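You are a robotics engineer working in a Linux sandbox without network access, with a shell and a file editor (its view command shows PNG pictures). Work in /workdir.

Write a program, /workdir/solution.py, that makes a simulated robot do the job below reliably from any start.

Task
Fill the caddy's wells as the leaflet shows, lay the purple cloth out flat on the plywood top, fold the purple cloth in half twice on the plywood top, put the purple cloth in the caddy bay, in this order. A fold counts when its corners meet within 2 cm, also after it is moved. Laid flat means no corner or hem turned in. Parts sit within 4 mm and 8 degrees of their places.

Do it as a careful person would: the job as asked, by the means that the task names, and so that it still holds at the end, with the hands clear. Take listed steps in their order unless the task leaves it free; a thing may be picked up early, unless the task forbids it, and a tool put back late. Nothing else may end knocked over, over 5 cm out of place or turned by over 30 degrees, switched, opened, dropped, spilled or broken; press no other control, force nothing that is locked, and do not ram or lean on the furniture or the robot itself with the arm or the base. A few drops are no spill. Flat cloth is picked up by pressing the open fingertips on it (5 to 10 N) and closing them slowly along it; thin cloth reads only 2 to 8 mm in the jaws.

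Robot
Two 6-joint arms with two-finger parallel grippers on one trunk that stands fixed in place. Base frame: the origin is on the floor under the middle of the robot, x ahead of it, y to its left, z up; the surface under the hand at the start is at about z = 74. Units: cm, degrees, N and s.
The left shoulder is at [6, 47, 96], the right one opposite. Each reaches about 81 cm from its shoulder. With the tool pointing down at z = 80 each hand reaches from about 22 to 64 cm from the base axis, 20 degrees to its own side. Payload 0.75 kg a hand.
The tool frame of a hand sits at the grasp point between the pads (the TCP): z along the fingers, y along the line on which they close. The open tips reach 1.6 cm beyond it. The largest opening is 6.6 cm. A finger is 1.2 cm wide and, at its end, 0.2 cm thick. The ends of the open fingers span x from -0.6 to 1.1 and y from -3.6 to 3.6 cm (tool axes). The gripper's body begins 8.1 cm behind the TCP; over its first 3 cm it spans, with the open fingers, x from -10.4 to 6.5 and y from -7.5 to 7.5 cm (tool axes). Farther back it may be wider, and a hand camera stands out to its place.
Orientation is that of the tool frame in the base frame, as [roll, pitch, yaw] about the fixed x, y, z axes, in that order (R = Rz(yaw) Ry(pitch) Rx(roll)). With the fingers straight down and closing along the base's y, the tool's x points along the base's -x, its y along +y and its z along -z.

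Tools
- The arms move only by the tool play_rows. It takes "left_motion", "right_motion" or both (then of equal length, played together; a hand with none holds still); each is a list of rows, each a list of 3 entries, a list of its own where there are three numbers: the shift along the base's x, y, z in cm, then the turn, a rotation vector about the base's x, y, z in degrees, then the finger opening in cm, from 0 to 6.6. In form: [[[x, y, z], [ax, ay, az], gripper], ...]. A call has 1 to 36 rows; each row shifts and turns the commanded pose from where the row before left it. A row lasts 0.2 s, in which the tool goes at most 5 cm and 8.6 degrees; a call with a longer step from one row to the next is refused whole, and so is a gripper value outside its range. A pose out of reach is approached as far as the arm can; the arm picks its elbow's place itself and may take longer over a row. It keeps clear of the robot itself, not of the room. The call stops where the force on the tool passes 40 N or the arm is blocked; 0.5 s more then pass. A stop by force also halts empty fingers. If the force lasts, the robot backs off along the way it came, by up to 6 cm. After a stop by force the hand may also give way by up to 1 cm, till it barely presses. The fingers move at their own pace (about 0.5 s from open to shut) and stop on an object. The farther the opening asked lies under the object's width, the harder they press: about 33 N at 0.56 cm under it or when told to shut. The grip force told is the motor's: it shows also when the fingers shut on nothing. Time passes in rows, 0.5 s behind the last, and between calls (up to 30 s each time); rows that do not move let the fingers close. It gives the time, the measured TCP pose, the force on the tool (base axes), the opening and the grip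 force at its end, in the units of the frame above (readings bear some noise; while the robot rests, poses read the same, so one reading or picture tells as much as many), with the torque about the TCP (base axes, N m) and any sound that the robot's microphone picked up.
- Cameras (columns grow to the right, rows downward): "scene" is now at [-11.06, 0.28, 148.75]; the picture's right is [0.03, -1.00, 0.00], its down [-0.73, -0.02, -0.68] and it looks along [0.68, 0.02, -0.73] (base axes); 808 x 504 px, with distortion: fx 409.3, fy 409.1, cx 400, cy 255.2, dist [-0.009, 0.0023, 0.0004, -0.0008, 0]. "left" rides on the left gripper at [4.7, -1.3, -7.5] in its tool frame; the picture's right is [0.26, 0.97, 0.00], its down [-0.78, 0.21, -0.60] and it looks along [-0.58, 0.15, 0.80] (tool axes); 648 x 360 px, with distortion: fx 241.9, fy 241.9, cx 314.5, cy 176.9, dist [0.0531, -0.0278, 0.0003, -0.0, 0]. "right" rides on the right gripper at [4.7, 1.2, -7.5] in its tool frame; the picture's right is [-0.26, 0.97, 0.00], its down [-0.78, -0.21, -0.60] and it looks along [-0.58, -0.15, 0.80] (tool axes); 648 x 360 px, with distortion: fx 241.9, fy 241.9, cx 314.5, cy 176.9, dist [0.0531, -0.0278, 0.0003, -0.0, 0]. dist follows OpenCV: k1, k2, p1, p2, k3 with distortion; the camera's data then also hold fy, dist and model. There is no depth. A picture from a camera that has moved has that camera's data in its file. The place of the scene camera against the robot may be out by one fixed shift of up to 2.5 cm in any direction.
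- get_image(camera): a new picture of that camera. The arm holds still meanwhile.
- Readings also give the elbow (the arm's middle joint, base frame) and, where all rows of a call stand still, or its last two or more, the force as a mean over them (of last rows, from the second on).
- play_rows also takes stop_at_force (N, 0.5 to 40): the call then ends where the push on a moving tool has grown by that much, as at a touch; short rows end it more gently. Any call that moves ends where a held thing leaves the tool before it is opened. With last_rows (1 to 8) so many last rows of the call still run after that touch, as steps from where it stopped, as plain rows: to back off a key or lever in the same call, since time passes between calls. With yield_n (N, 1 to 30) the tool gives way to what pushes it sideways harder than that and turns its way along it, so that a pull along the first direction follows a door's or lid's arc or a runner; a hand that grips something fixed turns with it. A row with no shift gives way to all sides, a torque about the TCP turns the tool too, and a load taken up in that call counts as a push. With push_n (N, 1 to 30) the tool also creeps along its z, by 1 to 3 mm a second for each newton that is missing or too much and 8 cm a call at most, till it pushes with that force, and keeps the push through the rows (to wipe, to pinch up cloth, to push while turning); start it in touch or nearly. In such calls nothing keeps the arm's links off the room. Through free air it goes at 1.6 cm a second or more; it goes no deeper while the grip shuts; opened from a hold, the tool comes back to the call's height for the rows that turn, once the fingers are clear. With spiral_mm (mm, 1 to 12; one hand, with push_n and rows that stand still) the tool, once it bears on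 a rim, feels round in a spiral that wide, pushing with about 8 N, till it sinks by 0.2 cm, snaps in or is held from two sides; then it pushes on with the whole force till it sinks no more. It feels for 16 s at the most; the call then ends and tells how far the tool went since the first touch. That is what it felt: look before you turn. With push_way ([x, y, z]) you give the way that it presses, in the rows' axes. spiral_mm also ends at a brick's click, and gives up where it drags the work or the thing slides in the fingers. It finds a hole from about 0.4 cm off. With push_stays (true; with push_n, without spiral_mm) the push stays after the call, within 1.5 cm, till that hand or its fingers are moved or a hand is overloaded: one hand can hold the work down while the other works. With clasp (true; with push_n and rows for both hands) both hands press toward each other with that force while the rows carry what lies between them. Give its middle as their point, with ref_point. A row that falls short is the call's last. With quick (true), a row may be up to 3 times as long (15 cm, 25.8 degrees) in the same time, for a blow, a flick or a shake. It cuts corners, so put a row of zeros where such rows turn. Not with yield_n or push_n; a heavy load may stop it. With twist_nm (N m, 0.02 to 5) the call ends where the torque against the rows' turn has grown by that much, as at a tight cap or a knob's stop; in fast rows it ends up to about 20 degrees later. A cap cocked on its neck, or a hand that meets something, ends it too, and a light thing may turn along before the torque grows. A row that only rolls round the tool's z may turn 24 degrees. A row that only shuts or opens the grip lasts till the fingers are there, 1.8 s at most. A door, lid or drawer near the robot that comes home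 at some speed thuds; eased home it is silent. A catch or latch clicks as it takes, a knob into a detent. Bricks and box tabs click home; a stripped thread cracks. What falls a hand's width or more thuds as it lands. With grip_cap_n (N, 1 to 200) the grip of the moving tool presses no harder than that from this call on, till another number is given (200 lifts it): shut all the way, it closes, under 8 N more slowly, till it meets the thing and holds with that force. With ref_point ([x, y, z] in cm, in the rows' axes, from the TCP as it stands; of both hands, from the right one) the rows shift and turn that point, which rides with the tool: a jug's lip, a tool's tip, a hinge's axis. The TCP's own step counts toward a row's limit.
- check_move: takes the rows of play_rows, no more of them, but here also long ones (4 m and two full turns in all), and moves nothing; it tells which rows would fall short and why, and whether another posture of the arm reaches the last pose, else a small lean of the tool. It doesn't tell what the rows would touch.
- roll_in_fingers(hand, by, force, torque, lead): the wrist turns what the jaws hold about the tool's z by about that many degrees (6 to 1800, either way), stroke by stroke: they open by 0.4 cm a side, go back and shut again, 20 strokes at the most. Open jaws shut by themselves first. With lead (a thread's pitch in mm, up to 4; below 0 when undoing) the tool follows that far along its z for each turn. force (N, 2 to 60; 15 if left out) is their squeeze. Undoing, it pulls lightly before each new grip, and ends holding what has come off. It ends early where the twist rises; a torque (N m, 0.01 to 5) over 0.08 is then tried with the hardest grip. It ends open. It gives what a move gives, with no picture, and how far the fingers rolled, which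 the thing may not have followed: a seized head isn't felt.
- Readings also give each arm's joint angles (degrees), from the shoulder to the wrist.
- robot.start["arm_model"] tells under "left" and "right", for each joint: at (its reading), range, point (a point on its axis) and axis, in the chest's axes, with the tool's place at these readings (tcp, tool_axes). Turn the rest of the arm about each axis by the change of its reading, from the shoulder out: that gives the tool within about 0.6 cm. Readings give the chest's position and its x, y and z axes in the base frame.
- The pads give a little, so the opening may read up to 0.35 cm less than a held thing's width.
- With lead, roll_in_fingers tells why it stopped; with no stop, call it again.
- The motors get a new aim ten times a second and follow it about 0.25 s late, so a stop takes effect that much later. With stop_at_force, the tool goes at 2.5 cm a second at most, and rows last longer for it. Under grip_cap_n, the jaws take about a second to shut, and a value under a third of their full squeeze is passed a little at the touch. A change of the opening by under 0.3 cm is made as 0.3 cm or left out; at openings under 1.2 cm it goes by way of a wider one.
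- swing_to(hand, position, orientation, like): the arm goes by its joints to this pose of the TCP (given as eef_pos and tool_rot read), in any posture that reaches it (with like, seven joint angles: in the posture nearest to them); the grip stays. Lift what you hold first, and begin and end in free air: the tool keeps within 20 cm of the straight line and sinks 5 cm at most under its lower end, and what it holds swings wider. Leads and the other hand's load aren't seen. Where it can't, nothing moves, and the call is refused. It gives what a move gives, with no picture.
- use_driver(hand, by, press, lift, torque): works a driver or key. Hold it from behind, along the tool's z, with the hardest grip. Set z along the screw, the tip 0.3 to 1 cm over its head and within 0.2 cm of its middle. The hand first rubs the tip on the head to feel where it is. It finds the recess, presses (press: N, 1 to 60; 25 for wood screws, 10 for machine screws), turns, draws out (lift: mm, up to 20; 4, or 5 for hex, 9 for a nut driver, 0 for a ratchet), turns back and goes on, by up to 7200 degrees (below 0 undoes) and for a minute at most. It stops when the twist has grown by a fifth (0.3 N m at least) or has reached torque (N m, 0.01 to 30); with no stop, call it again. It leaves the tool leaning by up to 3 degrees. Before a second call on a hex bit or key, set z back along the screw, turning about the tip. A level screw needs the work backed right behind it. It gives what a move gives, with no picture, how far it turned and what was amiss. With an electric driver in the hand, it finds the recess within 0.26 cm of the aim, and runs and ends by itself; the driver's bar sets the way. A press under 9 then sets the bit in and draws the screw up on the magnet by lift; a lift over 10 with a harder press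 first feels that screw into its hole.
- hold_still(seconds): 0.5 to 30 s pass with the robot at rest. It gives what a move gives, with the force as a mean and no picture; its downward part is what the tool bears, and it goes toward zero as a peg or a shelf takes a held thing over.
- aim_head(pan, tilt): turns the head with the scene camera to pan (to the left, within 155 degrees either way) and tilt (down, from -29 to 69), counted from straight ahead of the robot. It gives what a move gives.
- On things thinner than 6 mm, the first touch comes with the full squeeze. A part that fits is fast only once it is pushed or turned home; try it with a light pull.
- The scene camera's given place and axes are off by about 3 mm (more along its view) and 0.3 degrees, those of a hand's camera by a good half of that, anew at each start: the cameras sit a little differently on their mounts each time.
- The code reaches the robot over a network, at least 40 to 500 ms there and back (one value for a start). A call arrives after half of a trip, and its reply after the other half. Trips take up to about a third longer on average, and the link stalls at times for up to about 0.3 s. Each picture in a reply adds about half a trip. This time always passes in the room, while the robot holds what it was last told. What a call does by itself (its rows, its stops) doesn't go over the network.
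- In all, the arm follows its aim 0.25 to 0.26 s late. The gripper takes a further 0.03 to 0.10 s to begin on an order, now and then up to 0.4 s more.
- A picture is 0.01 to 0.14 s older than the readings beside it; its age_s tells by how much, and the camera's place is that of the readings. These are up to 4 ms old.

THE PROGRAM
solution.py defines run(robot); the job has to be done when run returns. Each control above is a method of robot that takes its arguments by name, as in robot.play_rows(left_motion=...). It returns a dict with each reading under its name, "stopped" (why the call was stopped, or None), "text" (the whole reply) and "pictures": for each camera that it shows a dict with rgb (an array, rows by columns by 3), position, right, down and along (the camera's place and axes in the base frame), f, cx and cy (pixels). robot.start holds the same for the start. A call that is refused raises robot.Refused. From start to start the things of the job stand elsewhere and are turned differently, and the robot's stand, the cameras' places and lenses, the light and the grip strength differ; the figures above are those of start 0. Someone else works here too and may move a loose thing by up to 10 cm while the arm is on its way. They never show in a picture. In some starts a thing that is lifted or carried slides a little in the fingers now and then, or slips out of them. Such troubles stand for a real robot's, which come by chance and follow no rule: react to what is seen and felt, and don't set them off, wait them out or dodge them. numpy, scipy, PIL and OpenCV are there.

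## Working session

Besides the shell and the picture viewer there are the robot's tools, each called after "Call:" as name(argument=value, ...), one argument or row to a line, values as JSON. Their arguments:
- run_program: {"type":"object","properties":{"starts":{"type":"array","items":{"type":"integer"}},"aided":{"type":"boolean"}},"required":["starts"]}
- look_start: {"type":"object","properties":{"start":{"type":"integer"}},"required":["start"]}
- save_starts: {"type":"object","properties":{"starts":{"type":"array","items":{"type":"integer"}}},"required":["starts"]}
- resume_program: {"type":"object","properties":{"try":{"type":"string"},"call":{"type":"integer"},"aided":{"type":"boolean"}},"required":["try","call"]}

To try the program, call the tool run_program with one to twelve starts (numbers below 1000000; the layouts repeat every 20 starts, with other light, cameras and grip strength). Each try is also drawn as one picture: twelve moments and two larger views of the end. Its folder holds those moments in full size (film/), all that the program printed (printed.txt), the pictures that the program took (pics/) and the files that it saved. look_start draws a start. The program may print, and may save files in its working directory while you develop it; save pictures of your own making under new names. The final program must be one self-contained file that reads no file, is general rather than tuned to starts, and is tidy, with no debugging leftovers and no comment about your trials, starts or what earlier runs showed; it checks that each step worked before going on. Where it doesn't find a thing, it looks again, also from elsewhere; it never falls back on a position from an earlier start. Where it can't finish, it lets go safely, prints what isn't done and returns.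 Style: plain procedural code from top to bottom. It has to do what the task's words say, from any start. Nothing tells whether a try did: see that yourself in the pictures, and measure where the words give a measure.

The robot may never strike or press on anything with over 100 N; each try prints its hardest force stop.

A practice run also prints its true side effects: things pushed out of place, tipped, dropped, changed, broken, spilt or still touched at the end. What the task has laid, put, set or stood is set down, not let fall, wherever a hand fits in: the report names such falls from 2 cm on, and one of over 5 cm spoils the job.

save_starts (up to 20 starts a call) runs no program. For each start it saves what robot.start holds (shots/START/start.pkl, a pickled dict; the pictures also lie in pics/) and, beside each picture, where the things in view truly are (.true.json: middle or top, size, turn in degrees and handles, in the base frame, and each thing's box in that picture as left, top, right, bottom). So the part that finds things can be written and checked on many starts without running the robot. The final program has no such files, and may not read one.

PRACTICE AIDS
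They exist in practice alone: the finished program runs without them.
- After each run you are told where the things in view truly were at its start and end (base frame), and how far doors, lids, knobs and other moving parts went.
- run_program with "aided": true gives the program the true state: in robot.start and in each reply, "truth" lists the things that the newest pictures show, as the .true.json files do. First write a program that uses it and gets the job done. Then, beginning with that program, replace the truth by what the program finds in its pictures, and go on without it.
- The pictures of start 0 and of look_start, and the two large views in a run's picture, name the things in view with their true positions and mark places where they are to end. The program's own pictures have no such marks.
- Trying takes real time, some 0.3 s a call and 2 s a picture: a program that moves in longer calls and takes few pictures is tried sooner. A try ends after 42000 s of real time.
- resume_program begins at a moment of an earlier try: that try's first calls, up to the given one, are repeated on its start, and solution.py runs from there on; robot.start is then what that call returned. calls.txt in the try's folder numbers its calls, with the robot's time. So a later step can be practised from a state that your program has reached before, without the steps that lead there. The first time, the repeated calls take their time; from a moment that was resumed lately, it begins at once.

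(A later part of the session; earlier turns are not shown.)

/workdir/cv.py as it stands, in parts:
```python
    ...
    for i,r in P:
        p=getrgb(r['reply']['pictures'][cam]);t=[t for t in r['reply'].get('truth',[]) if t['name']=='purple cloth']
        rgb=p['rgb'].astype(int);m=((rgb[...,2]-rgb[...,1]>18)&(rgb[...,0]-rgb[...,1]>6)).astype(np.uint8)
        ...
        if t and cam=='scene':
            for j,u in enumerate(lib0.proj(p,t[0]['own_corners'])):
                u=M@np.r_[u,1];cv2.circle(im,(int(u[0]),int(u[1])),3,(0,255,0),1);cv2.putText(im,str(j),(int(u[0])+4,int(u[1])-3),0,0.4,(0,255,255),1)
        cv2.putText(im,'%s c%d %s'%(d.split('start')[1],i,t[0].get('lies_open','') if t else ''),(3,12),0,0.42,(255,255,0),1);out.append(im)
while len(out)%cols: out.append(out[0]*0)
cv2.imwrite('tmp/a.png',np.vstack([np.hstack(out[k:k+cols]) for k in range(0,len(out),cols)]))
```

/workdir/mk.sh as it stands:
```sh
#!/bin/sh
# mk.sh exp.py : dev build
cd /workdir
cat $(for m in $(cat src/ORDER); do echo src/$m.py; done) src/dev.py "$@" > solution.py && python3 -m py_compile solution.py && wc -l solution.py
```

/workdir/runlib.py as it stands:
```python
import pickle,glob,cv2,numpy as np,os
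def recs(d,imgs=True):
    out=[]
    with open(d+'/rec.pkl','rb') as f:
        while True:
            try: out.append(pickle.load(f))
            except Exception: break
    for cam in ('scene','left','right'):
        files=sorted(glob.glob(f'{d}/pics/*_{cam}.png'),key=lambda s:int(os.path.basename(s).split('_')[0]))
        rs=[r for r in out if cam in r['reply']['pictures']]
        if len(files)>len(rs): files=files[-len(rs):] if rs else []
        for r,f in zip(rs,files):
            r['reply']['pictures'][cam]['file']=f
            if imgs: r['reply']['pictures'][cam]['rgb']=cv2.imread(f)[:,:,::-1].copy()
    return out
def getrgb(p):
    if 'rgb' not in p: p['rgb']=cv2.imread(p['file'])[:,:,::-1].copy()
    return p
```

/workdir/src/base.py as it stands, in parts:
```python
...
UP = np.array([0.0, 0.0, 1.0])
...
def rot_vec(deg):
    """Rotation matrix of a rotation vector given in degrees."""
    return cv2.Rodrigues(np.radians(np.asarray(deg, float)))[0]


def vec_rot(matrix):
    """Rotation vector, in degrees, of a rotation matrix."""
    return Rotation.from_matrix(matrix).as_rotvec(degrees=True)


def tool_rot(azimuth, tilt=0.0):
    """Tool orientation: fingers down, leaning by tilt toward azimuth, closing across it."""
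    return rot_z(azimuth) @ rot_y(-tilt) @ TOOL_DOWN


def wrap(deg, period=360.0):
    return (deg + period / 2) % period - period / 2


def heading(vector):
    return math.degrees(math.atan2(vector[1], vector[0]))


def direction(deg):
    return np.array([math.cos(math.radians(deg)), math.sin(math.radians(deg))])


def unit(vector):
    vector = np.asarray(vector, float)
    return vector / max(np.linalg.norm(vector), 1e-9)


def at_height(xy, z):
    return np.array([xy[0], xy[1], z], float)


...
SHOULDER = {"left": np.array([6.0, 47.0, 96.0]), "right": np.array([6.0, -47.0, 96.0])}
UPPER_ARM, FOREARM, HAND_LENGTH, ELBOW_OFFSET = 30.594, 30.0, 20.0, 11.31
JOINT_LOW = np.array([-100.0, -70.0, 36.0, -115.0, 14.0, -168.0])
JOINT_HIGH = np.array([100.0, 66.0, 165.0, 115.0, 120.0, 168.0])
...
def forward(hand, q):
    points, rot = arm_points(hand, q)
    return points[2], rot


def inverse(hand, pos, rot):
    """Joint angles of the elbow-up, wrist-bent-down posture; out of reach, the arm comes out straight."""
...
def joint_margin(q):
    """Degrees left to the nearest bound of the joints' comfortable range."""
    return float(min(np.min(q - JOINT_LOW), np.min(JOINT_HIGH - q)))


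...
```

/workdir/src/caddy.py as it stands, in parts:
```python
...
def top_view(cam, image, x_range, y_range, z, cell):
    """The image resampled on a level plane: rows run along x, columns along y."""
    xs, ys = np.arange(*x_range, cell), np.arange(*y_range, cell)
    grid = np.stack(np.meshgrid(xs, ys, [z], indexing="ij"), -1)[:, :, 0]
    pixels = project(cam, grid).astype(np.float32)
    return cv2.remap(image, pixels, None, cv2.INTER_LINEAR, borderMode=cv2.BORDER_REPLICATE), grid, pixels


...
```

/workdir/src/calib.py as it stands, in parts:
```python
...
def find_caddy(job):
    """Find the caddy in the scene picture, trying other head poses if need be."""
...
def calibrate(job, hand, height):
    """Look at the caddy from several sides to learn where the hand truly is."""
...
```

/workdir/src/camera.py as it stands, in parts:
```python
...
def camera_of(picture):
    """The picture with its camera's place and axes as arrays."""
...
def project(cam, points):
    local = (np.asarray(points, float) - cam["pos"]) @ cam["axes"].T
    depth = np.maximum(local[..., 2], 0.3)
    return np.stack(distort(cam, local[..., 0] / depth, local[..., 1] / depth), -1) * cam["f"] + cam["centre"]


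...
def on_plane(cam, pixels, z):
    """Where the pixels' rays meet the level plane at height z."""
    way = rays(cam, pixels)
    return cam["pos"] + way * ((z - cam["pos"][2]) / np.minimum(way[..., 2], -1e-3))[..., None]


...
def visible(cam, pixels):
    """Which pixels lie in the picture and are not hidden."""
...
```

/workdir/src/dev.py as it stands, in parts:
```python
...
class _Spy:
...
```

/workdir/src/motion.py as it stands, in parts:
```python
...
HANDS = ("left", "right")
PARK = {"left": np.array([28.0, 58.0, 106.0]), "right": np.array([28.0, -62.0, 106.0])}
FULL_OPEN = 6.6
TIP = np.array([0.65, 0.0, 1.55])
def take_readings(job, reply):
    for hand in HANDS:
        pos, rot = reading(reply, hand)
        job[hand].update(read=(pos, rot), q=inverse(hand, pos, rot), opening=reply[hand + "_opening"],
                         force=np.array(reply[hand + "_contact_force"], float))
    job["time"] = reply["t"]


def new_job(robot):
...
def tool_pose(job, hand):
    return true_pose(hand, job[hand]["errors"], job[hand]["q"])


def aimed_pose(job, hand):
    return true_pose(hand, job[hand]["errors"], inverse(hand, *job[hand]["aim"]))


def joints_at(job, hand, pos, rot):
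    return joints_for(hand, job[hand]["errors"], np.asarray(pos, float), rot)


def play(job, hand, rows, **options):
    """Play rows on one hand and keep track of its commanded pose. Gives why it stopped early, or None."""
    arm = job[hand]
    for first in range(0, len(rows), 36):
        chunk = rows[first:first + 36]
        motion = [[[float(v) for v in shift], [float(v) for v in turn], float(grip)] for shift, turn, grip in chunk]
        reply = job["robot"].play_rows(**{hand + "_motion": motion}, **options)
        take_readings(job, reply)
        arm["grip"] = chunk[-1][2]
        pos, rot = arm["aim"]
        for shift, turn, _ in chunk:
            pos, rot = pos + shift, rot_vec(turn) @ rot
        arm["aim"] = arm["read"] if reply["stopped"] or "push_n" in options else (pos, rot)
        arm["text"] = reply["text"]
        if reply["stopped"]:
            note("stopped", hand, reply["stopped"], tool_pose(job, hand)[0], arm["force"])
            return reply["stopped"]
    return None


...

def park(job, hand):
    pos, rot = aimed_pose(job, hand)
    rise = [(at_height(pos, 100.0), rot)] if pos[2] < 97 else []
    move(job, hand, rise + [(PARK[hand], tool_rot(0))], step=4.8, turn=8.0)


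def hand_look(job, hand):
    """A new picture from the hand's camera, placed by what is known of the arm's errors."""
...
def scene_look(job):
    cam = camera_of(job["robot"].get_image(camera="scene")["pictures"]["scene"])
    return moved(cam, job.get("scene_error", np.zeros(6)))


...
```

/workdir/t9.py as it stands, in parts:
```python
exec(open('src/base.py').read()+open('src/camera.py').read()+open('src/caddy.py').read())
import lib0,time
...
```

```bash
cd /workdir && python3 - <<'E'
s=open('src/motion.py').read()
a=s.index('def play(');b=s.index('def park(')
s=s[:a]+'''def play_together(job, motions, **options):
    """Play rows on one or both hands and keep track of the commanded poses. Gives why it stopped early, or None."""
    for first in range(0, len(next(iter(motions.values()))), 36):
        chunks = {hand: rows[first:first + 36] for hand, rows in motions.items()}
        reply = job["robot"].play_rows(**options, **{
            hand + "_motion": [[[float(v) for v in shift], [float(v) for v in turn], float(grip)]
                               for shift, turn, grip in rows] for hand, rows in chunks.items()})
        take_readings(job, reply)
        job["text"] = reply["text"]
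        stopped = reply["stopped"] or ("out of reach" if "out of reach" in reply["text"] else None)
        for hand, rows in chunks.items():
            arm = job[hand]
            pos, rot = arm["aim"]
            for shift, turn, _ in rows:
                pos, rot = pos + shift, rot_vec(turn) @ rot
            astray = np.linalg.norm(pos - arm["read"][0]) > 2.5
            arm.update(aim=arm["read"] if stopped or astray or "push_n" in options else (pos, rot), grip=rows[-1][2])
            if astray and not stopped and "push_n" not in options: note("ASTRAY", hand, pos, arm["read"][0])  # DEV
        if stopped:
            note("STOPPED", list(motions), stopped, [(tool_pose(job, h)[0].round(1), job[h]["force"]) for h in motions])
            return stopped
    return None


def play(job, hand, rows, **options):
    return play_together(job, {hand: rows}, **options)


def still_rows(grip, count):
    return [(np.zeros(3), np.zeros(3), grip)] * count


def leg_poses(hand, start_q, goal_q, count):
    """Poses along a straight line of the TCP, the tool turning as the joints would, kept within the arm's reach."""
    start, goal = forward(hand, start_q)[0], forward(hand, goal_q)[0]
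    poses = []
    for share in np.arange(1, count + 1) / count:
        rot = forward(hand, start_q + (goal_q - start_q) * share)[1]
        pos = start + (goal - start) * share
        wrist = pos - rot[:, 2] * HAND_LENGTH - SHOULDER[hand]
        poses.append((pos - unit(wrist) * max(0.0, np.linalg.norm(wrist) - LONGEST_REACH), rot))
    return poses


def leg_rows(hand, aim, goal_q, count, grip):
    poses = [aim] + leg_poses(hand, inverse(hand, *aim), goal_q, count)
    return [(b[0] - a[0], vec_rot(b[1] @ a[1].T), grip) for a, b in zip(poses, poses[1:])], poses[-1]


def move_together(job, paths, grips=None, step=4.0, turn=7.5, rest=0, **options):
    """Take one or both tools through lists of true poses, leg by leg, with at most step cm and turn degrees a row."""
    grips = {hand: job[hand]["grip"] for hand in paths} | (grips or {})
    aims = {hand: job[hand]["aim"] for hand in paths}
    motions = {hand: [] for hand in paths}
    for goals in zip(*paths.values()):
        joints = {hand: joints_at(job, hand, *goal) for hand, goal in zip(paths, goals)}
        count = 1
        while True:
            legs = {hand: leg_rows(hand, aims[hand], joints[hand], count, grips[hand]) for hand in paths}
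            excess = max(max(np.linalg.norm(shift) / step, np.linalg.norm(swing) / turn)
                         for rows, _ in legs.values() for shift, swing, _ in rows)
            if excess <= 1.0 or count > 200:
                break
            count = max(count + 1, int(count * excess))
        for hand, (rows, aim) in legs.items():
            motions[hand] += rows
            aims[hand] = aim
    return play_together(job, {hand: rows + still_rows(grips[hand], rest) for hand, rows in motions.items()}, **options)


def move(job, hand, poses, grip=None, **options):
    return move_together(job, {hand: poses}, None if grip is None else {hand: grip}, **options)


def set_grip(job, hand, grip, rows=2, **options):
    return play(job, hand, still_rows(grip, rows), **options)


def leaning(job, hand, pos, azimuth):
    """A pose at pos whose fingers point down, or lean outward as little as the arm's reach allows."""
    outward = at_height(unit(pos[:2] - SHOULDER[hand][:2]), 0)
    best = (-np.inf, None)
    for lean in list(range(0, 80, 4)) + [-8, -16]:
        rot = rot_vec(np.cross(outward, UP) * lean) @ tool_rot(azimuth)
        margin = joint_margin(joints_at(job, hand, pos, rot))
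        if margin > 1:
            return pos, rot
        best = max(best, (margin, lean, rot), key=lambda choice: choice[0])
    return pos, best[2]


'''+s[b:]
s=s.replace('FULL_OPEN = 6.6','FULL_OPEN, LONGEST_REACH = 6.6, 59.6')
s=s.replace('''    rise = [(at_height(pos, 100.0), rot)] if pos[2] < 97 else []''','''    rise = [(at_height(pos, 92.0), rot)] if pos[2] < 91 else []''')
open('src/motion.py','w').write(s)
s=open('src/base.py').read()
s=s.replace('JOINT_LOW = np.array([-100.0, -70.0, 36.0,','JOINT_LOW = np.array([-100.0, -70.0, 33.0,')
open('src/base.py','w').write(s)
E
cat > src/clothsee.py <<'E'


# -------------------------------------------------------- seeing the cloth

CLOTH_SIDE = 28.0


def tints(cam, neutral):
    """Red and blue against green, as logarithms, with the camera's colour cast taken out."""
    rgb = cv2.GaussianBlur(cam["rgb"].astype(np.float32), (0, 0), 0.7) + 4
    return np.log(rgb[..., [0, 2]] / rgb[..., 1:2]) - neutral


def neutral_of(cam):
    """The camera's colour cast, read from the grey things in the picture."""
    values = tints(cam, 0)[::3, ::3].reshape(-1, 2)
    neutral = np.zeros(2)
    for width in (0.2, 0.12, 0.08):
        near = values[np.linalg.norm(values - neutral, axis=1) < width]
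        if len(near) > 100:
            neutral = np.median(near, 0)
    return neutral.astype(np.float32)


def purple_mask(cam):
    """The pixels of the largest purple thing in the picture."""
    red, blue = np.moveaxis(tints(cam, neutral_of(cam)), 2, 0)
    loose = cv2.morphologyEx(((blue > 0.08) & (red > 0.03)).astype(np.uint8), cv2.MORPH_OPEN, np.ones((2, 2), np.uint8))
    loose = np.roll(loose, (-1, -1), (0, 1)) | loose
    loose &= ((blue > 0.08) & (red > 0.03))
    count, labels = cv2.connectedComponents(cv2.morphologyEx(loose, cv2.MORPH_CLOSE, np.ones((3, 3), np.uint8)))
    sure = np.bincount(labels[(blue > 0.3) & (red > 0.14) & (red < blue + 0.15)], minlength=count)
    sure[0] = 0
    return ndimage.binary_fill_holes((sure > max(40, 0.15 * sure.max()))[labels]).astype(np.uint8)


def outline_of(cam, z):
    """The cloth's outline on the level plane z: points 0.25 cm apart, anticlockwise; None if it isn't in view."""
    smooth = cv2.GaussianBlur(cv2.resize(purple_mask(cam) * 255, None, fx=3, fy=3, interpolation=cv2.INTER_LINEAR), (0, 0), 1.2)
    contours, _ = cv2.findContours((smooth > 110).astype(np.uint8), cv2.RETR_EXTERNAL, cv2.CHAIN_APPROX_NONE)
    if not contours:
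        return None
    points = on_plane(cam, (max(contours, key=cv2.contourArea)[:, 0] - 1) / 3, z)[:, :2]
    if cv2.contourArea(points.astype(np.float32), True) < 0:
        points = points[::-1]
    points = ndimage.gaussian_filter1d(points, 1.5, axis=0, mode="wrap")
    along = np.r_[0, np.cumsum(np.linalg.norm(np.roll(points, -1, 0) - points, axis=1))]
    steps = np.arange(0, along[-1], 0.25)
    return np.stack([np.interp(steps, along[:-1], points[:, k], period=along[-1]) for k in (0, 1)], 1)


def area_of(outline):
    return cv2.contourArea(outline.astype(np.float32))


def middle_of(outline):
    moments = cv2.moments(outline.astype(np.float32))
    return np.array([moments["m10"], moments["m01"]]) / max(moments["m00"], 1e-6)


def tips_of(outline, arm=3.5, bluntest=142):
    """The outline's outward corners: place, opening angle and the direction into the cloth."""
    span = int(arm / 0.25)
    ahead, behind = np.roll(outline, -span, 0) - outline, np.roll(outline, span, 0) - outline
    angle = np.degrees(np.arctan2(ahead[:, 0] * behind[:, 1] - ahead[:, 1] * behind[:, 0], np.sum(ahead * behind, 1))) % 360
    found = np.flatnonzero((angle == ndimage.minimum_filter1d(angle, span + 1, mode="wrap")) & (angle < bluntest))
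    return [{"xy": outline[k], "angle": float(angle[k]), "inward": heading(ahead[k]) + angle[k] / 2, "index": int(k)}
            for k in found]
E
echo base camera caddy items motion calib clothsee > src/ORDER
cat > dev0.py <<'E'
import time,types,sys,lib0,pickle
from runlib import *
for _f in open('/workdir/src/ORDER').read().split(): exec(compile(open(f'/workdir/src/{_f}.py').read(),_f+'.py','exec'))
np.set_printoptions(precision=2,suppress=True,linewidth=200)
def note(*a): pass
def grid(ims,cols,f='tmp/a.png'):
    H=max(i.shape[0] for i in ims);W=max(i.shape[1] for i in ims)
    ims=[np.pad(i,((0,H-i.shape[0]),(0,W-i.shape[1]),(0,0))) for i in ims]
    while len(ims)%cols: ims.append(ims[0]*0)
    cv2.imwrite(f,np.vstack([np.hstack(ims[k:k+cols]) for k in range(0,len(ims),cols)])[:,:,::-1])
def cloth_tile(cam,t,label,size=260,half=24,shift=0):
    o=outline_of(cam,74.3)
    if o is None: return np.zeros((size,size,3),np.uint8)
    c=(o.max(0)+o.min(0))/2;cell=2*half/size
    im=top_view(cam,cam['rgb'],(c[0]-half,c[0]+half-cell/2),(c[1]-half,c[1]+half-cell/2),74.3,cell)[0][::-1,::-1].copy()
    im=np.clip(im*(150/max(np.percentile(im.mean(2),80),1)),0,255).astype(np.uint8)
    px=lambda p:tuple(int(round(v)) for v in (size-1-(p[1]-c[1]+half)/cell,size-1-(p[0]-c[0]+half)/cell))
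    for p in o[::4]: cv2.circle(im,px(p),0,(255,255,255),-1)
    for k in tips_of(o):
        cv2.line(im,px(k['xy']),px(k['xy']+direction(k['inward'])*2),(255,0,0),1);cv2.putText(im,'%d'%k['angle'],px(k['xy']-direction(k['inward'])*2+[-.5,1.5]),0,.33,(0,0,0),1)
    if t:
        for j,p in enumerate(np.array(t['own_corners'])+shift): cv2.circle(im,px(p),3,(0,255,0),1)
    cv2.putText(im,'%s %.2f/%s'%(label,area_of(o)/784,t['lies_open'] if t else ''),(3,12),0,.42,(255,255,0),1)
    return im
def cloth_of(r):
    t=[t for t in r['reply'].get('truth',[]) if t['name']=='purple cloth'];return t[0] if t else None
E
python3 - <<'E'
from dev0 import *
out=[]
for s in (0,1,2,3,4,6,8,10):
    P=[r for r in recs(f'runs/006_start{s}',False) if 'scene' in r['reply']['pictures']]
    for r in (P[0],P[-5],P[-3]):
        out.append(cloth_tile(camera_of(getrgb(r['reply']['pictures']['scene'])),cloth_of(r),str(s)))
grid(out,6)
E
```

```text
(no output)
```

View /workdir/tmp/a.png

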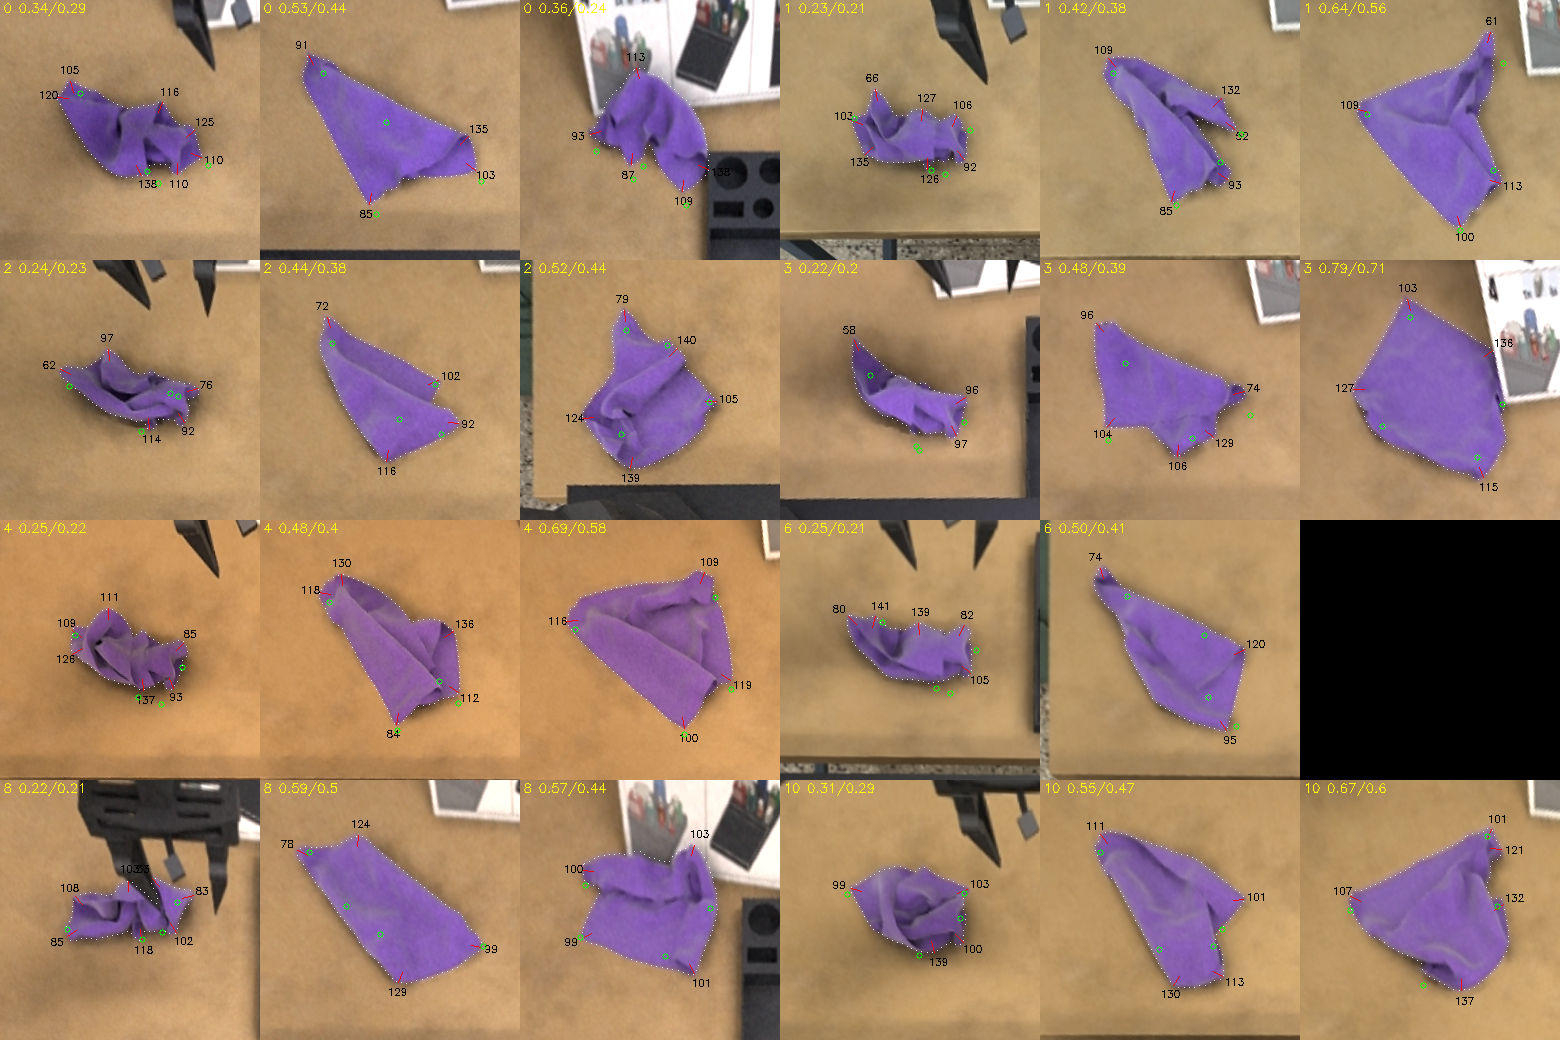

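```bash
cd /workdir && cat > exp_c2.py <<'E'


def tell(job, tag):
    t = job['robot'].truth['purple cloth']
    c = np.array(t['own_corners']) + job['shift']
    note(tag, 'open', t['lies_open'], 'top', t['top_z'], c.round(1), 'sides', np.linalg.norm(c - np.roll(c, 1, 0), axis=1).round(1))
    return c


def see(job, tag):
    o = outline_of(scene_look(job), job['table'] + 0.3)
    tell(job, tag)
    return o


def pinch_rot(job, hand, xy, ridge):
    best = (np.inf, None)
    for tilt in (0, 8, 16, 24, 32, -8):
        for off in (0, 15, -15, 30, -30, 50, -50, 70, -70):
            for flip in (0, 180):
                for sign in (1, -1):
                    rot = tool_rot(ridge + off + flip, tilt * sign)
                    q = joints_at(job, hand, at_height(xy, job['table']) - rot @ TIP, rot)
                    cost = abs(tilt) + 0.5 * abs(off) + 0.1 * abs(q[5]) + 20 * max(0, 3 - joint_margin(q))
                    if cost < best[0]:
                        best = (cost, rot, flip + off)
    return best[1], best[2]


def closer_look(job, hand, tip, rot):
    pos = at_height(tip['xy'], job['table']) + rot @ np.array([2.0, 0, -13.0])
    move(job, hand, [(pos, rot)], grip=FULL_OPEN, step=4.8, turn=8, rest=1)
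    cam = hand_look(job, hand)
    o = outline_of(cam, job['table'] + 0.3)
    if o is None:
        return tip
    good = []
    for k in tips_of(o, 2.5, 150):
        near = o[(k['index'] + np.arange(-8, 9)) % len(o)]
        px = project(cam, np.c_[near, np.full(len(near), job['table'] + 0.3)])
        cam2 = dict(cam, hidden=cv2.dilate(cam['hidden'], np.ones((5, 5), np.uint8)))
        if visible(cam2, px).all():
            good.append((np.linalg.norm(k['xy'] - tip['xy']) + abs(wrap(k['inward'] - tip['inward'])) / 20 + k['angle'] / 50, len(good), k))
    if not good or min(good)[0] > 12:
        note('no closer tip'); return tip
    k = min(good)[2]
    note('closer', hand, k['xy'] - tip['xy'], k['angle'], wrap(k['inward'] - tip['inward']))
    return k


def pinch(job, hand, tip, inset=1.4, opening=3.2, force=6):
    rot, _ = pinch_rot(job, hand, tip['xy'], tip['inward'])
    tip = closer_look(job, hand, tip, rot)
    xy = tip['xy'] + direction(tip['inward']) * inset
    rot, off = pinch_rot(job, hand, xy, tip['inward'])
    pos = at_height(xy, job['table']) - rot @ TIP
    move(job, hand, [(pos + 5 * UP, rot)], grip=opening)
    move(job, hand, [(pos + 0.2 * UP, rot)], step=2.5)
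    t0 = job['time']
    play(job, hand, still_rows(opening, 2), push_n=force, push_way=[0, 0, -1])
    b = tool_pose(job, hand)[0] - pos
    play(job, hand, [(np.zeros(3), np.zeros(3), g) for g in np.linspace(opening, 0, 5)[1:]] + still_rows(0, 1), push_n=force, push_way=[0, 0, -1])
    o1 = job[hand]['opening']
    move(job, hand, [(tool_pose(job, hand)[0] + 2.5 * UP, rot)], step=1.5)
    c = np.array(job['robot'].truth['purple cloth']['own_corners']) + job['shift']
    note('pinch', hand, xy, 'pressed', b, 'opening', o1, job[hand]['opening'], 'dt', job['time'] - t0, 'to corner', np.linalg.norm(c[:, :2] - tip['xy'], axis=1).min())
    job[hand]['twist'] = off
    job[hand]['inward'] = tip['inward']
    if job[hand]['opening'] < 0.08:
        move(job, hand, [(pos + 9 * UP, rot)], grip=FULL_OPEN)
        return False
    return True


def held(job, hand, xy, z, inward):
    az = wrap(inward + job[hand]['twist'])
    pos, rot = leaning(job, hand, at_height(xy, z), az)
    return leaning(job, hand, pos - rot @ TIP + 1.55 * rot[:, 2] * 0, az)


def let_go(job, hand, back):
    set_grip(job, hand, 3.5, 1)
    pos, rot = aimed_pose(job, hand)
    move(job, hand, [(pos + at_height(direction(back) * 2, 2), rot), (pos + at_height(direction(back) * 2, 10), rot)])


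def clear_left(job):
    move(job, 'left', [leaning(job, 'left', np.array([32.0, 52, 104]), 0)], step=4.8, turn=8)


def run(robot):
    robot = _Spy(robot)
    job = new_job(robot)
    park(job, 'right'); park(job, 'left')
    find_caddy(job)
    bay = np.array(robot.truth['caddy bay']['top'])
    caddy = job['caddy']['pos']
    job['shift'] = caddy - (bay + [6.4, 0, -0.4])
    calibrate(job, 'right', 92); park(job, 'right')
    calibrate(job, 'left', 92); clear_left(job)
    T = job['table']
    zx = max(29.0, caddy[0] - 16.0)
    zy = float(np.clip(-47 + math.sqrt(77 ** 2 - (zx + 21) ** 2), caddy[1] + 13.5, caddy[1] + 19))
    Z = np.array([zx, zy]); x0 = min(zx + 30, 6 + math.sqrt(77 ** 2 - (zy + 47) ** 2))
    note('Z', Z, x0)
    o = see(job, 'start')
    tip = max(tips_of(o), key=lambda k: np.linalg.norm(k['xy'] - middle_of(o)) - k['angle'] / 30)
    for k in range(4):
        if pinch(job, 'left', tip, 1.4 if k else 2.0, 3.2 if k else 4.5):
            p = tool_pose(job, 'left')[0]
            S = Z + direction(52) * 46
            move(job, 'left', [held(job, 'left', p[:2], 88, job['left']['inward']), held(job, 'left', S, T + 41, 52)], step=4)
            move(job, 'left', [held(job, 'left', Z + direction(52) * 3, T + 3, 52), held(job, 'left', Z + direction(52) * 2, T + 1, 52)], step=3.5)
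            note('opening', job['left']['opening'])
            let_go(job, 'left', 232)
        clear_left(job)
        o = see(job, 'kite')
        tips = tips_of(o)
        A = min(tips, key=lambda k: np.linalg.norm(k['xy'] - Z))
        tip = max(tips, key=lambda k: np.linalg.norm(k['xy'] - A['xy']) - k['angle'] / 30)
        note('length', np.linalg.norm(tip['xy'] - A['xy']))
        if np.linalg.norm(tip['xy'] - A['xy']) > 36.5 or k >= 1 and np.linalg.norm(A['xy'] - Z) < 5: break
    move(job, 'right', [leaning(job, 'right', np.array([30.0, caddy[1] - 5, 98]), 50)], step=4.8, turn=8)
    for k in range(3):
        if pinch(job, 'right', A, 1.4 + 0.5 * k): break
    move(job, 'right', [held(job, 'right', Z, T + 1.5, 50)])
    last = None
    for it in range(4):
        o = see(job, 'before')
        if area_of(o) > 0.95 * 784: break
        tips = [k for k in tips_of(o) if 20 < np.linalg.norm(k['xy'] - Z) < 36]
        if not tips: note('no tips'); break
        Q = min(tips, key=lambda k: abs(np.linalg.norm(k['xy'] - Z) - 27) + abs(k['angle'] - 88) / 8 + (6 if last is not None and np.linalg.norm(k['xy'] - last) < 5 else 0))
        note('Q', Q['xy'], Q['angle'], np.linalg.norm(Q['xy'] - Z))
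        if not pinch(job, 'left', Q):
            clear_left(job); continue
        p = tool_pose(job, 'left')[0]
        span = np.linalg.norm(p[:2] - tool_pose(job, 'right')[0][:2]) - 1.5
        def both(x, z, span):
            return {'right': [held(job, 'right', (x, zy), z, 50)], 'left': [held(job, 'left', (x, zy + span), z, -45)]}
        move_together(job, {'right': [held(job, 'right', Z + [2, 0], T + 16, 50)], 'left': [held(job, 'left', p[:2] + unit(Z - p[:2]) * 2, T + 16, job['left']['inward'])]})
        move_together(job, both(zx + 17, T + 33, span), step=3.5)
        for k in range(3):
            a = tool_pose(job, 'left')[0]; t0 = job['time']
            play(job, 'left', still_rows(0, 5), push_n=3, push_way=[0, 1, 0])
            d = tool_pose(job, 'left')[0] - a
            span = (tool_pose(job, 'left')[0] + tool_pose(job, 'left')[1] @ TIP - tool_pose(job, 'right')[0] - tool_pose(job, 'right')[1] @ TIP)[1]
            note('stretch', d, span, job['left']['force'], job['right']['force'], job['left']['opening'], job['right']['opening'], job['time'] - t0, job['text'].split('left_elbow')[1].split('right_eef')[0][22:])
            if d[1] < 1.0 or span > 38: break
        span -= 0.8
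        scene_look(job); tell(job, 'hang')
        paths = [both(x0, T + 32, span), both(x0, T + 28, span), both(zx + 1, T + 3.5, span), both(zx, T + 1.2, span)]
        move_together(job, {h: [p[h][0] for p in paths] for h in HANDS}, step=3)
        note('opening', job['left']['opening'], job['right']['opening'])
        last = np.array([zx, zy + span])
        let_go(job, 'left', 135); clear_left(job)
    let_go(job, 'right', 230); park(job, 'right')
    see(job, 'end')
E
./mk.sh exp_c2.py
```

```text
1084 solution.py
```

Call:
run_program(
  starts=[0,1,2,3,6,8],
  aided=true,
)

```text
start 0: the program ran to its end; ended at 229 s after 126 calls; force stops 0; side effects: none; picture: runs/007_start0/film.png
truly, at the start (base frame, cm): wax tin middle [55.3, -43.1, 76.4], turned 98.0 degrees; pocket lube can middle [37.5, -25.8, 79.6], turned -174.0 degrees; tyre sealant bottle middle [45.8, -27.6, 78.6], turned 15.0 degrees; chrome polish bottle middle [60.4, -29.5, 78.9], turned -147.0 degrees; visor spray bottle middle [39.7, -39.2, 79.0], turned 44.0 degrees; touch-up paint bottle middle [24.1, -35.3, 77.4], turned 37.0 degrees; spare bulb case middle [54.1, -33.9, 76.9], turned -157.0 degrees; purple cloth middle [45.9, 27.6, 75.6], its own corners [[41.9, 27.5, 74.1], [43.1, 16.3, 74.1], [39.7, 25.5, 74.1], [56.3, 39.9, 74.6]], 29% lying open; plywood top top [56.0, 0.0, 74.0], turned -90.0 degrees; caddy bay top [34.6, -10.0, 74.4], turned -90.0 degrees; care kit caddy middle [41.0, -10.0, 75.5], turned -90.0 degrees
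truly, at the end (base frame, cm): wax tin middle [55.3, -43.1, 76.4], turned 98.0 degrees; pocket lube can middle [37.5, -25.8, 79.6], turned -174.0 degrees; tyre sealant bottle middle [45.8, -27.6, 78.6], turned 15.0 degrees; chrome polish bottle middle [60.4, -29.5, 78.9], turned -147.0 degrees; visor spray bottle middle [39.7, -39.2, 79.0], turned 44.0 degrees; touch-up paint bottle middle [24.1, -35.3, 77.4], turned 37.0 degrees; spare bulb case middle [54.1, -33.9, 76.9], turned -157.0 degrees; purple cloth middle [33.2, 23.0, 74.8], its own corners [[37.0, 22.7, 74.2], [31.0, 9.6, 74.6], [34.2, 33.9, 75.6], [40.5, 36.5, 74.1]], 48% lying open; plywood top top [56.0, 0.0, 74.0], turned -90.0 degrees; caddy bay top [34.6, -10.0, 74.4], turned -90.0 degrees

start 1: the program ran to its end; ended at 203 s after 131 calls; force stops 0; side effects: none; picture: runs/007_start1/film.png
truly, at the start (base frame, cm): wax tin middle [49.6, -29.5, 76.4], turned -86.0 degrees; pocket lube can middle [69.6, -33.7, 79.6], turned -148.0 degrees; tyre sealant bottle middle [36.4, -26.4, 78.6], turned -109.0 degrees; chrome polish bottle middle [53.6, -41.4, 78.9], turned -84.0 degrees; visor spray bottle middle [41.5, -46.8, 79.0], turned -127.0 degrees; touch-up paint bottle middle [40.9, -34.1, 77.4], turned -115.0 degrees; spare bulb case middle [65.3, -26.2, 76.9], turned -170.0 degrees; purple cloth middle [45.6, 29.3, 76.3], its own corners [[40.9, 27.5, 74.1], [48.2, 20.4, 74.1], [40.1, 25.0, 78.2], [50.5, 41.7, 74.3]], 21% lying open; plywood top top [66.0, 0.0, 74.0], turned -90.0 degrees; caddy bay top [44.6, -10.0, 74.4], turned -90.0 degrees
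truly, at the end (base frame, cm): wax tin middle [49.6, -29.5, 76.4], turned -86.0 degrees; pocket lube can middle [69.6, -33.7, 79.6], turned -148.0 degrees; tyre sealant bottle middle [36.4, -26.4, 78.6], turned -109.0 degrees; chrome polish bottle middle [53.6, -41.4, 78.9], turned -84.0 degrees; visor spray bottle middle [41.5, -46.8, 79.0], turned -127.0 degrees; spare bulb case middle [65.3, -26.2, 76.9], turned -170.0 degrees; purple cloth middle [38.6, 12.4, 75.3], its own corners [[41.0, 21.3, 74.1], [40.0, 27.2, 74.1], [42.5, 0.5, 76.3], [45.3, 5.6, 74.2]], 26% lying open; plywood top top [66.0, 0.0, 74.0], turned -90.0 degrees; caddy bay top [44.6, -10.0, 74.4], turned -90.0 degrees; care kit caddy middle [51.0, -10.0, 75.5], turned -90.0 degrees; leaflet middle [80.8, -4.3, 87.3], turned -88.0 degrees

start 2: the program ran to its end; ended at 211 s after 114 calls; force stops 0; side effects: none; picture: runs/007_start2/film.png
truly, at the start (base frame, cm): wax tin middle [60.1, -22.1, 76.4], turned 41.0 degrees; pocket lube can middle [63.3, -10.5, 79.6], turned -146.0 degrees; tyre sealant bottle middle [37.9, -22.1, 78.6], turned 34.0 degrees; chrome polish bottle middle [51.4, -28.2, 78.9], turned 168.0 degrees; visor spray bottle middle [44.4, -35.3, 79.0], turned 24.0 degrees; touch-up paint bottle middle [33.4, -30.0, 77.4], turned -111.0 degrees; spare bulb case middle [28.4, -26.4, 76.9], turned 8.0 degrees; purple cloth middle [45.5, 37.0, 76.0], its own corners [[40.5, 36.5, 74.1], [46.9, 29.7, 74.1], [47.5, 31.3, 77.4], [48.8, 49.8, 74.1]], 23% lying open; plywood top top [56.0, 10.0, 74.0], turned -90.0 degrees; caddy bay top [34.6, 0.0, 74.4], turned -90.0 degrees; care kit caddy middle [41.0, 0.0, 75.5], turned -90.0 degrees
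truly, at the end (base frame, cm): wax tin middle [60.1, -22.1, 76.4], turned 41.0 degrees; pocket lube can middle [63.3, -10.5, 79.6], turned -146.0 degrees; tyre sealant bottle middle [37.9, -22.1, 78.6], turned 34.0 degrees; chrome polish bottle middle [51.4, -28.2, 78.9], turned 168.0 degrees; visor spray bottle middle [44.4, -35.3, 79.0], turned 24.0 degrees; touch-up paint bottle middle [33.4, -30.0, 77.4], turned -111.0 degrees; spare bulb case middle [28.4, -26.4, 76.9], turned 8.0 degrees; purple cloth middle [32.8, 29.1, 74.8], its own corners [[34.6, 38.5, 74.8], [38.6, 43.7, 74.2], [46.8, 20.8, 74.1], [29.8, 12.7, 75.0]], 48% lying open; plywood top top [56.0, 10.0, 74.0], turned -90.0 degrees; caddy bay top [34.5, -0.7, 74.4], turned -89.0 degrees

start 3: the program ran to its end; ended at 233 s after 133 calls; force stops 0; side effects: none; picture: runs/007_start3/film.png
truly, at the start (base frame, cm): wax tin middle [57.4, -27.3, 76.4], turned 2.0 degrees; pocket lube can middle [41.8, -40.7, 79.6], turned 141.0 degrees; tyre sealant bottle middle [28.7, -23.2, 78.6], turned -77.0 degrees; chrome polish bottle middle [49.5, -27.8, 78.9], turned -168.0 degrees; visor spray bottle middle [26.0, -30.8, 79.0], turned -125.0 degrees; touch-up paint bottle middle [44.4, -20.7, 77.4], turned -94.0 degrees; spare bulb case middle [27.0, -37.5, 76.9], turned 156.0 degrees; purple cloth middle [39.1, 26.7, 76.2], its own corners [[34.0, 25.8, 74.1], [38.4, 16.9, 74.1], [33.3, 25.3, 77.5], [47.1, 34.4, 74.1]], 20% lying open; plywood top top [51.0, 5.0, 74.0], turned -90.0 degrees; caddy bay top [29.6, -5.0, 74.4], turned -90.0 degrees; care kit caddy middle [36.0, -5.0, 75.5], turned -90.0 degrees; leaflet middle [70.7, 2.0, 87.3], turned -83.0 degrees
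truly, at the end (base frame, cm): wax tin middle [57.4, -27.3, 76.4], turned 2.0 degrees; pocket lube can middle [41.8, -40.7, 79.6], turned 141.0 degrees; tyre sealant bottle middle [28.7, -23.2, 78.6], turned -77.0 degrees; chrome polish bottle middle [49.5, -27.8, 78.9], turned -168.0 degrees; visor spray bottle middle [26.0, -30.8, 79.0], turned -125.0 degrees; touch-up paint bottle middle [44.4, -20.7, 77.4], turned -94.0 degrees; spare bulb case middle [27.0, -37.5, 76.9], turned 156.0 degrees; purple cloth middle [34.3, 21.4, 74.9], its own corners [[39.4, 14.0, 74.1], [29.1, 12.3, 74.1], [33.6, 34.3, 75.7], [50.0, 29.3, 74.1]], 47% lying open; plywood top top [51.0, 5.0, 74.0], turned -90.0 degrees; caddy bay top [29.6, -5.0, 74.4], turned -90.0 degrees

start 6: the program ran to its end; ended at 224 s after 125 calls; force stops 0; side effects: none; picture: runs/007_start6/film.png
truly, at the start (base frame, cm): wax tin middle [41.9, -43.8, 76.4], turned 94.0 degrees; pocket lube can middle [32.0, -47.8, 79.6], turned 12.0 degrees; tyre sealant bottle middle [34.4, -38.2, 78.6], turned -178.0 degrees; chrome polish bottle middle [50.7, -43.6, 78.9], turned 71.0 degrees; visor spray bottle middle [65.9, -35.0, 79.0], turned 144.0 degrees; touch-up paint bottle middle [44.1, -53.9, 77.4], turned 45.0 degrees; spare bulb case middle [50.7, -36.0, 76.9], turned 78.0 degrees; purple cloth middle [42.4, 11.0, 76.1], its own corners [[38.2, 8.9, 74.1], [45.3, 1.6, 74.1], [37.3, 6.4, 77.3], [50.3, 18.9, 74.1]], 21% lying open; plywood top top [61.0, -10.0, 74.0], turned -90.0 degrees; caddy bay top [39.6, -20.0, 74.4], turned -90.0 degrees; care kit caddy middle [46.0, -20.0, 75.5], turned -90.0 degrees
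truly, at the end (base frame, cm): wax tin middle [41.9, -43.8, 76.4], turned 94.0 degrees; pocket lube can middle [32.0, -47.8, 79.6], turned 12.0 degrees; tyre sealant bottle middle [34.4, -38.2, 78.6], turned -178.0 degrees; chrome polish bottle middle [50.7, -43.6, 78.9], turned 71.0 degrees; visor spray bottle middle [65.9, -35.0, 79.0], turned 144.0 degrees; touch-up paint bottle middle [44.1, -53.9, 77.4], turned 45.0 degrees; spare bulb case middle [50.7, -36.0, 76.9], turned 78.0 degrees; purple cloth middle [46.7, 6.0, 74.9], its own corners [[55.4, 14.0, 74.4], [48.1, -9.2, 74.1], [53.5, -7.2, 74.4], [52.2, 22.3, 74.1]], 44% lying open; plywood top top [61.0, -10.0, 74.0], turned -90.0 degrees; caddy bay top [39.6, -20.0, 74.4], turned -90.0 degrees

start 8: the program ran to its end; ended at 187 s after 90 calls; force stops 0; side effects: none; picture: runs/007_start8/film.png
truly, at the start (base frame, cm): wax tin middle [39.9, -30.1, 76.4], turned -152.0 degrees; pocket lube can middle [73.6, -28.4, 79.6], turned -55.0 degrees; tyre sealant bottle middle [58.9, -24.6, 78.6], turned -64.0 degrees; chrome polish bottle middle [48.8, -26.7, 78.9], turned 54.0 degrees; visor spray bottle middle [40.3, -21.2, 79.0], turned -109.0 degrees; touch-up paint bottle middle [72.2, -20.5, 77.4], turned 179.0 degrees; spare bulb case middle [48.1, -43.5, 76.9], turned 43.0 degrees; purple cloth middle [52.5, 27.5, 76.3], its own corners [[48.2, 27.2, 74.1], [55.1, 20.8, 74.1], [49.6, 23.5, 80.8], [50.2, 41.1, 74.1]], 21% lying open; plywood top top [61.0, 5.0, 74.0], turned -90.0 degrees; caddy bay top [39.6, -5.0, 74.4], turned -90.0 degrees; care kit caddy middle [46.0, -5.0, 75.5], turned -90.0 degrees
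truly, at the end (base frame, cm): wax tin middle [39.9, -30.1, 76.4], turned -152.0 degrees; pocket lube can middle [73.6, -28.4, 79.6], turned -55.0 degrees; tyre sealant bottle middle [58.9, -24.6, 78.6], turned -64.0 degrees; chrome polish bottle middle [48.8, -26.7, 78.9], turned 54.0 degrees; visor spray bottle middle [40.3, -21.2, 79.0], turned -109.0 degrees; touch-up paint bottle middle [72.2, -20.5, 77.4], turned 179.0 degrees; spare bulb case middle [48.1, -43.5, 76.9], turned 43.0 degrees; purple cloth middle [42.0, 5.3, 76.8], its own corners [[34.5, 7.6, 77.3], [43.0, 2.4, 77.8], [42.5, 6.4, 74.7], [44.2, 9.0, 74.1]], 21% lying open; plywood top top [61.0, 5.0, 74.0], turned -90.0 degrees; caddy bay top [39.6, -5.0, 74.4], turned -90.0 degrees
```

```bash
cd /workdir; grep -v sighting runs/007_start0/log.txt | cut -c1-260 | sed 's/\[\[.*\]\] sides/sides/'; cat > sc.py <<'E'
# sc.py cols size dirs : all scene pictures from the 2nd on, cropped to the work area
from dev0 import *
cols,size=int(sys.argv[1]),int(sys.argv[2]);out=[]
for d in sys.argv[3:]:
    sl='1:'
    if ':' in d: d,sl=d.split(':',1)
    P=eval('P[%s]'%sl,dict(P=[(i,r) for i,r in enumerate(recs('runs/'+d,False)) if 'scene' in r['reply']['pictures']][1:]))
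    for i,r in P:
        cam=camera_of(getrgb(r['reply']['pictures']['scene']));t=cloth_of(r)
        c=project(cam,np.array([44,25,80.]));s=size/(cam['f'][0]*0.72)
        M=np.array([[s,0,size/2-s*c[0]],[0,s,size*.42-s*c[1]]])
        im=cv2.warpAffine(cam['rgb'],M,(size,int(size*.8)),flags=cv2.INTER_AREA)
        im=np.clip(im*(150/max(np.percentile(im.mean(2),70),1)),0,255).astype(np.uint8)
        if t:
            for j,u in enumerate(project(cam,np.array(t['own_corners']))): cv2.circle(im,tuple((M@np.r_[u,1]).astype(int).tolist()),2,(0,255,0),1)
        cv2.putText(im,'%s c%d %s'%(d.split('start')[1],i,t['lies_open'] if t else ''),(3,12),0,0.42,(255,255,0),1);out.append(im)
    while len(out)%cols: out.append(out[0]*0)
grid(out,cols)
E
python3 sc.py 6 290 007_start{0,2,3}
```

```text
[4 6 18] caddy [41.35, -8.96, 74.0] -0.4 354 0.91
[30 47 160] Z [29.0, 10.04] 57.73
[31 47 163] start open 0.29 top 78.7 sides [19.0, 11.3, 9.8, 22.0]
[33 51 176] closer left [-1.57, -1.36] 131.07 19.82
[38 59 312] pinch left [53.17, 40.39] pressed [-0.22, -0.18, 0.37] opening 0.3 0.27 dt 5.4 to corner 3.26
[40 68 501] opening 0.26
[44 74 567] kite open 0.42 top 77.3 sides [23.3, 8.6, 27.6, 7.1]
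[44 74 567] length 34.14
[46 77 577] closer left [0.13, -2.32] 102.07 -41.44
[51 94 778] pinch left [55.4, 27.99] pressed [-0.07, 0.18, 0.26] opening 0.62 0.18 dt 14.0 to corner 0.54
[53 103 907] opening 0.18
[57 109 949] kite open 0.62 top 77.2 sides [20.7, 19.9, 24.3, 16.7]
[57 109 949] length 40.12
[60 114 966] closer right [0.05, 0.13] 99.27 -3.25
[65 122 1036] pinch right [29.64, 12.51] pressed [-0.0, 0.03, 0.45] opening 0.21 0.21 dt 4.7 to corner 1.25
[67 123 1056] before open 0.6 top 77.2 sides [20.1, 20.1, 23.8, 16.7]
[67 123 1056] Q [49.33, 20.92] 104.17 23.06
[69 126 1094] no closer tip
[74 132 1187] pinch left [49.0, 22.28] pressed [0.16, 0.19, 0.34] opening 0.18 0.18 dt 4.2 to corner 8.34
[75 134 1210] ASTRAY right [30.38, 9.56, 91.55] [30.01, 9.24, 88.25]
[77 142 1323] stretch [0.12, 1.35, 0.51] 22.05 [16.5, -8.6, 6.8] [-4.5, -6.8, -2.5] 0.18 0.21 1.7 ]

[78 144 1345] stretch [-0.04, 1.11, 0.01] 23.14 [16.0, -7.1, 6.2] [-4.7, -5.9, -2.3] 0.18 0.21 1.6 

[79 145 1367] stretch [0.01, 0.34, 0.09] 23.45 [15.9, -8.3, 6.2] [-3.6, -4.6, -2.2] 0.18 0.21 1.7 

[80 145 1371] hang open 0.13 top 109.8 sides [10.3, 23.4, 25.3, 22.7]
[81 150 1452] ASTRAY right [28.45, 9.64, 76.66] [28.96, 9.6, 79.42]
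[81 150 1452] opening 0.18 0.21
[85 157 1555] before open 0.5 top 77.8 sides [5.6, 21.2, 25.4, 23.6]
[85 157 1555] Q [49.31, 23.61] 90.04 24.43
[87 160 1595] no closer tip
[92 167 1674] pinch left [47.92, 23.78] pressed [-0.55, 0.64, 0.62] opening 0.0 0.0 dt 4.2 to corner 7.57
[95 170 1719] before open 0.5 top 77.8 sides [5.6, 21.3, 25.9, 23.1]
[95 170 1719] Q [49.93, 23.7] 87.46 25.0
[97 173 1752] no closer tip
[102 180 1840] pinch left [48.55, 23.95] pressed [0.08, -0.09, 0.3] opening 0.21 0.19 dt 4.7 to corner 5.92
[103 182 1861] ASTRAY right [30.38, 9.56, 91.55] [29.9, 9.41, 88.85]
[105 188 1943] stretch [0.11, 1.34, 0.53] 22.79 [16.9, -7.5, 7.1] [-7.2, -8.7, -4.2] 0.19 0.21 1.6 ]

[106 190 1968] stretch [0.01, 1.45, -0.0] 24.24 [15.3, -6.2, 5.5] [-7.1, -9.0, -4.2] 0.19 0.21 1.7 ]

[107 191 1991] stretch [-0.04, 1.17, 0.03] 25.39 [15.1, -5.8, 6.4] [-7.3, -10.9, -5.1] 0.19 0.21 1.7 1]

[108 191 1996] hang open 0.18 top 109.5 sides [10.7, 25.7, 28.0, 19.2]
[109 196 2060] opening 0.19 0.22
[113 203 2144] before open 0.47 top 77.5 sides [14.0, 17.8, 27.0, 6.9]
[113 203 2144] Q [41.14, 39.19] 113.24 31.58
[115 206 2175] closer left [-0.43, -0.18] 125.94 8.98
[120 218 2310] pinch left [40.39, 37.64] pressed [-0.31, 0.4, 0.84] opening 0.0 0.0 dt 5.1 to corner 1.48
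[126 229 2395] end open 0.48 top 77.1 sides [14.2, 14.4, 24.5, 7.0]
```

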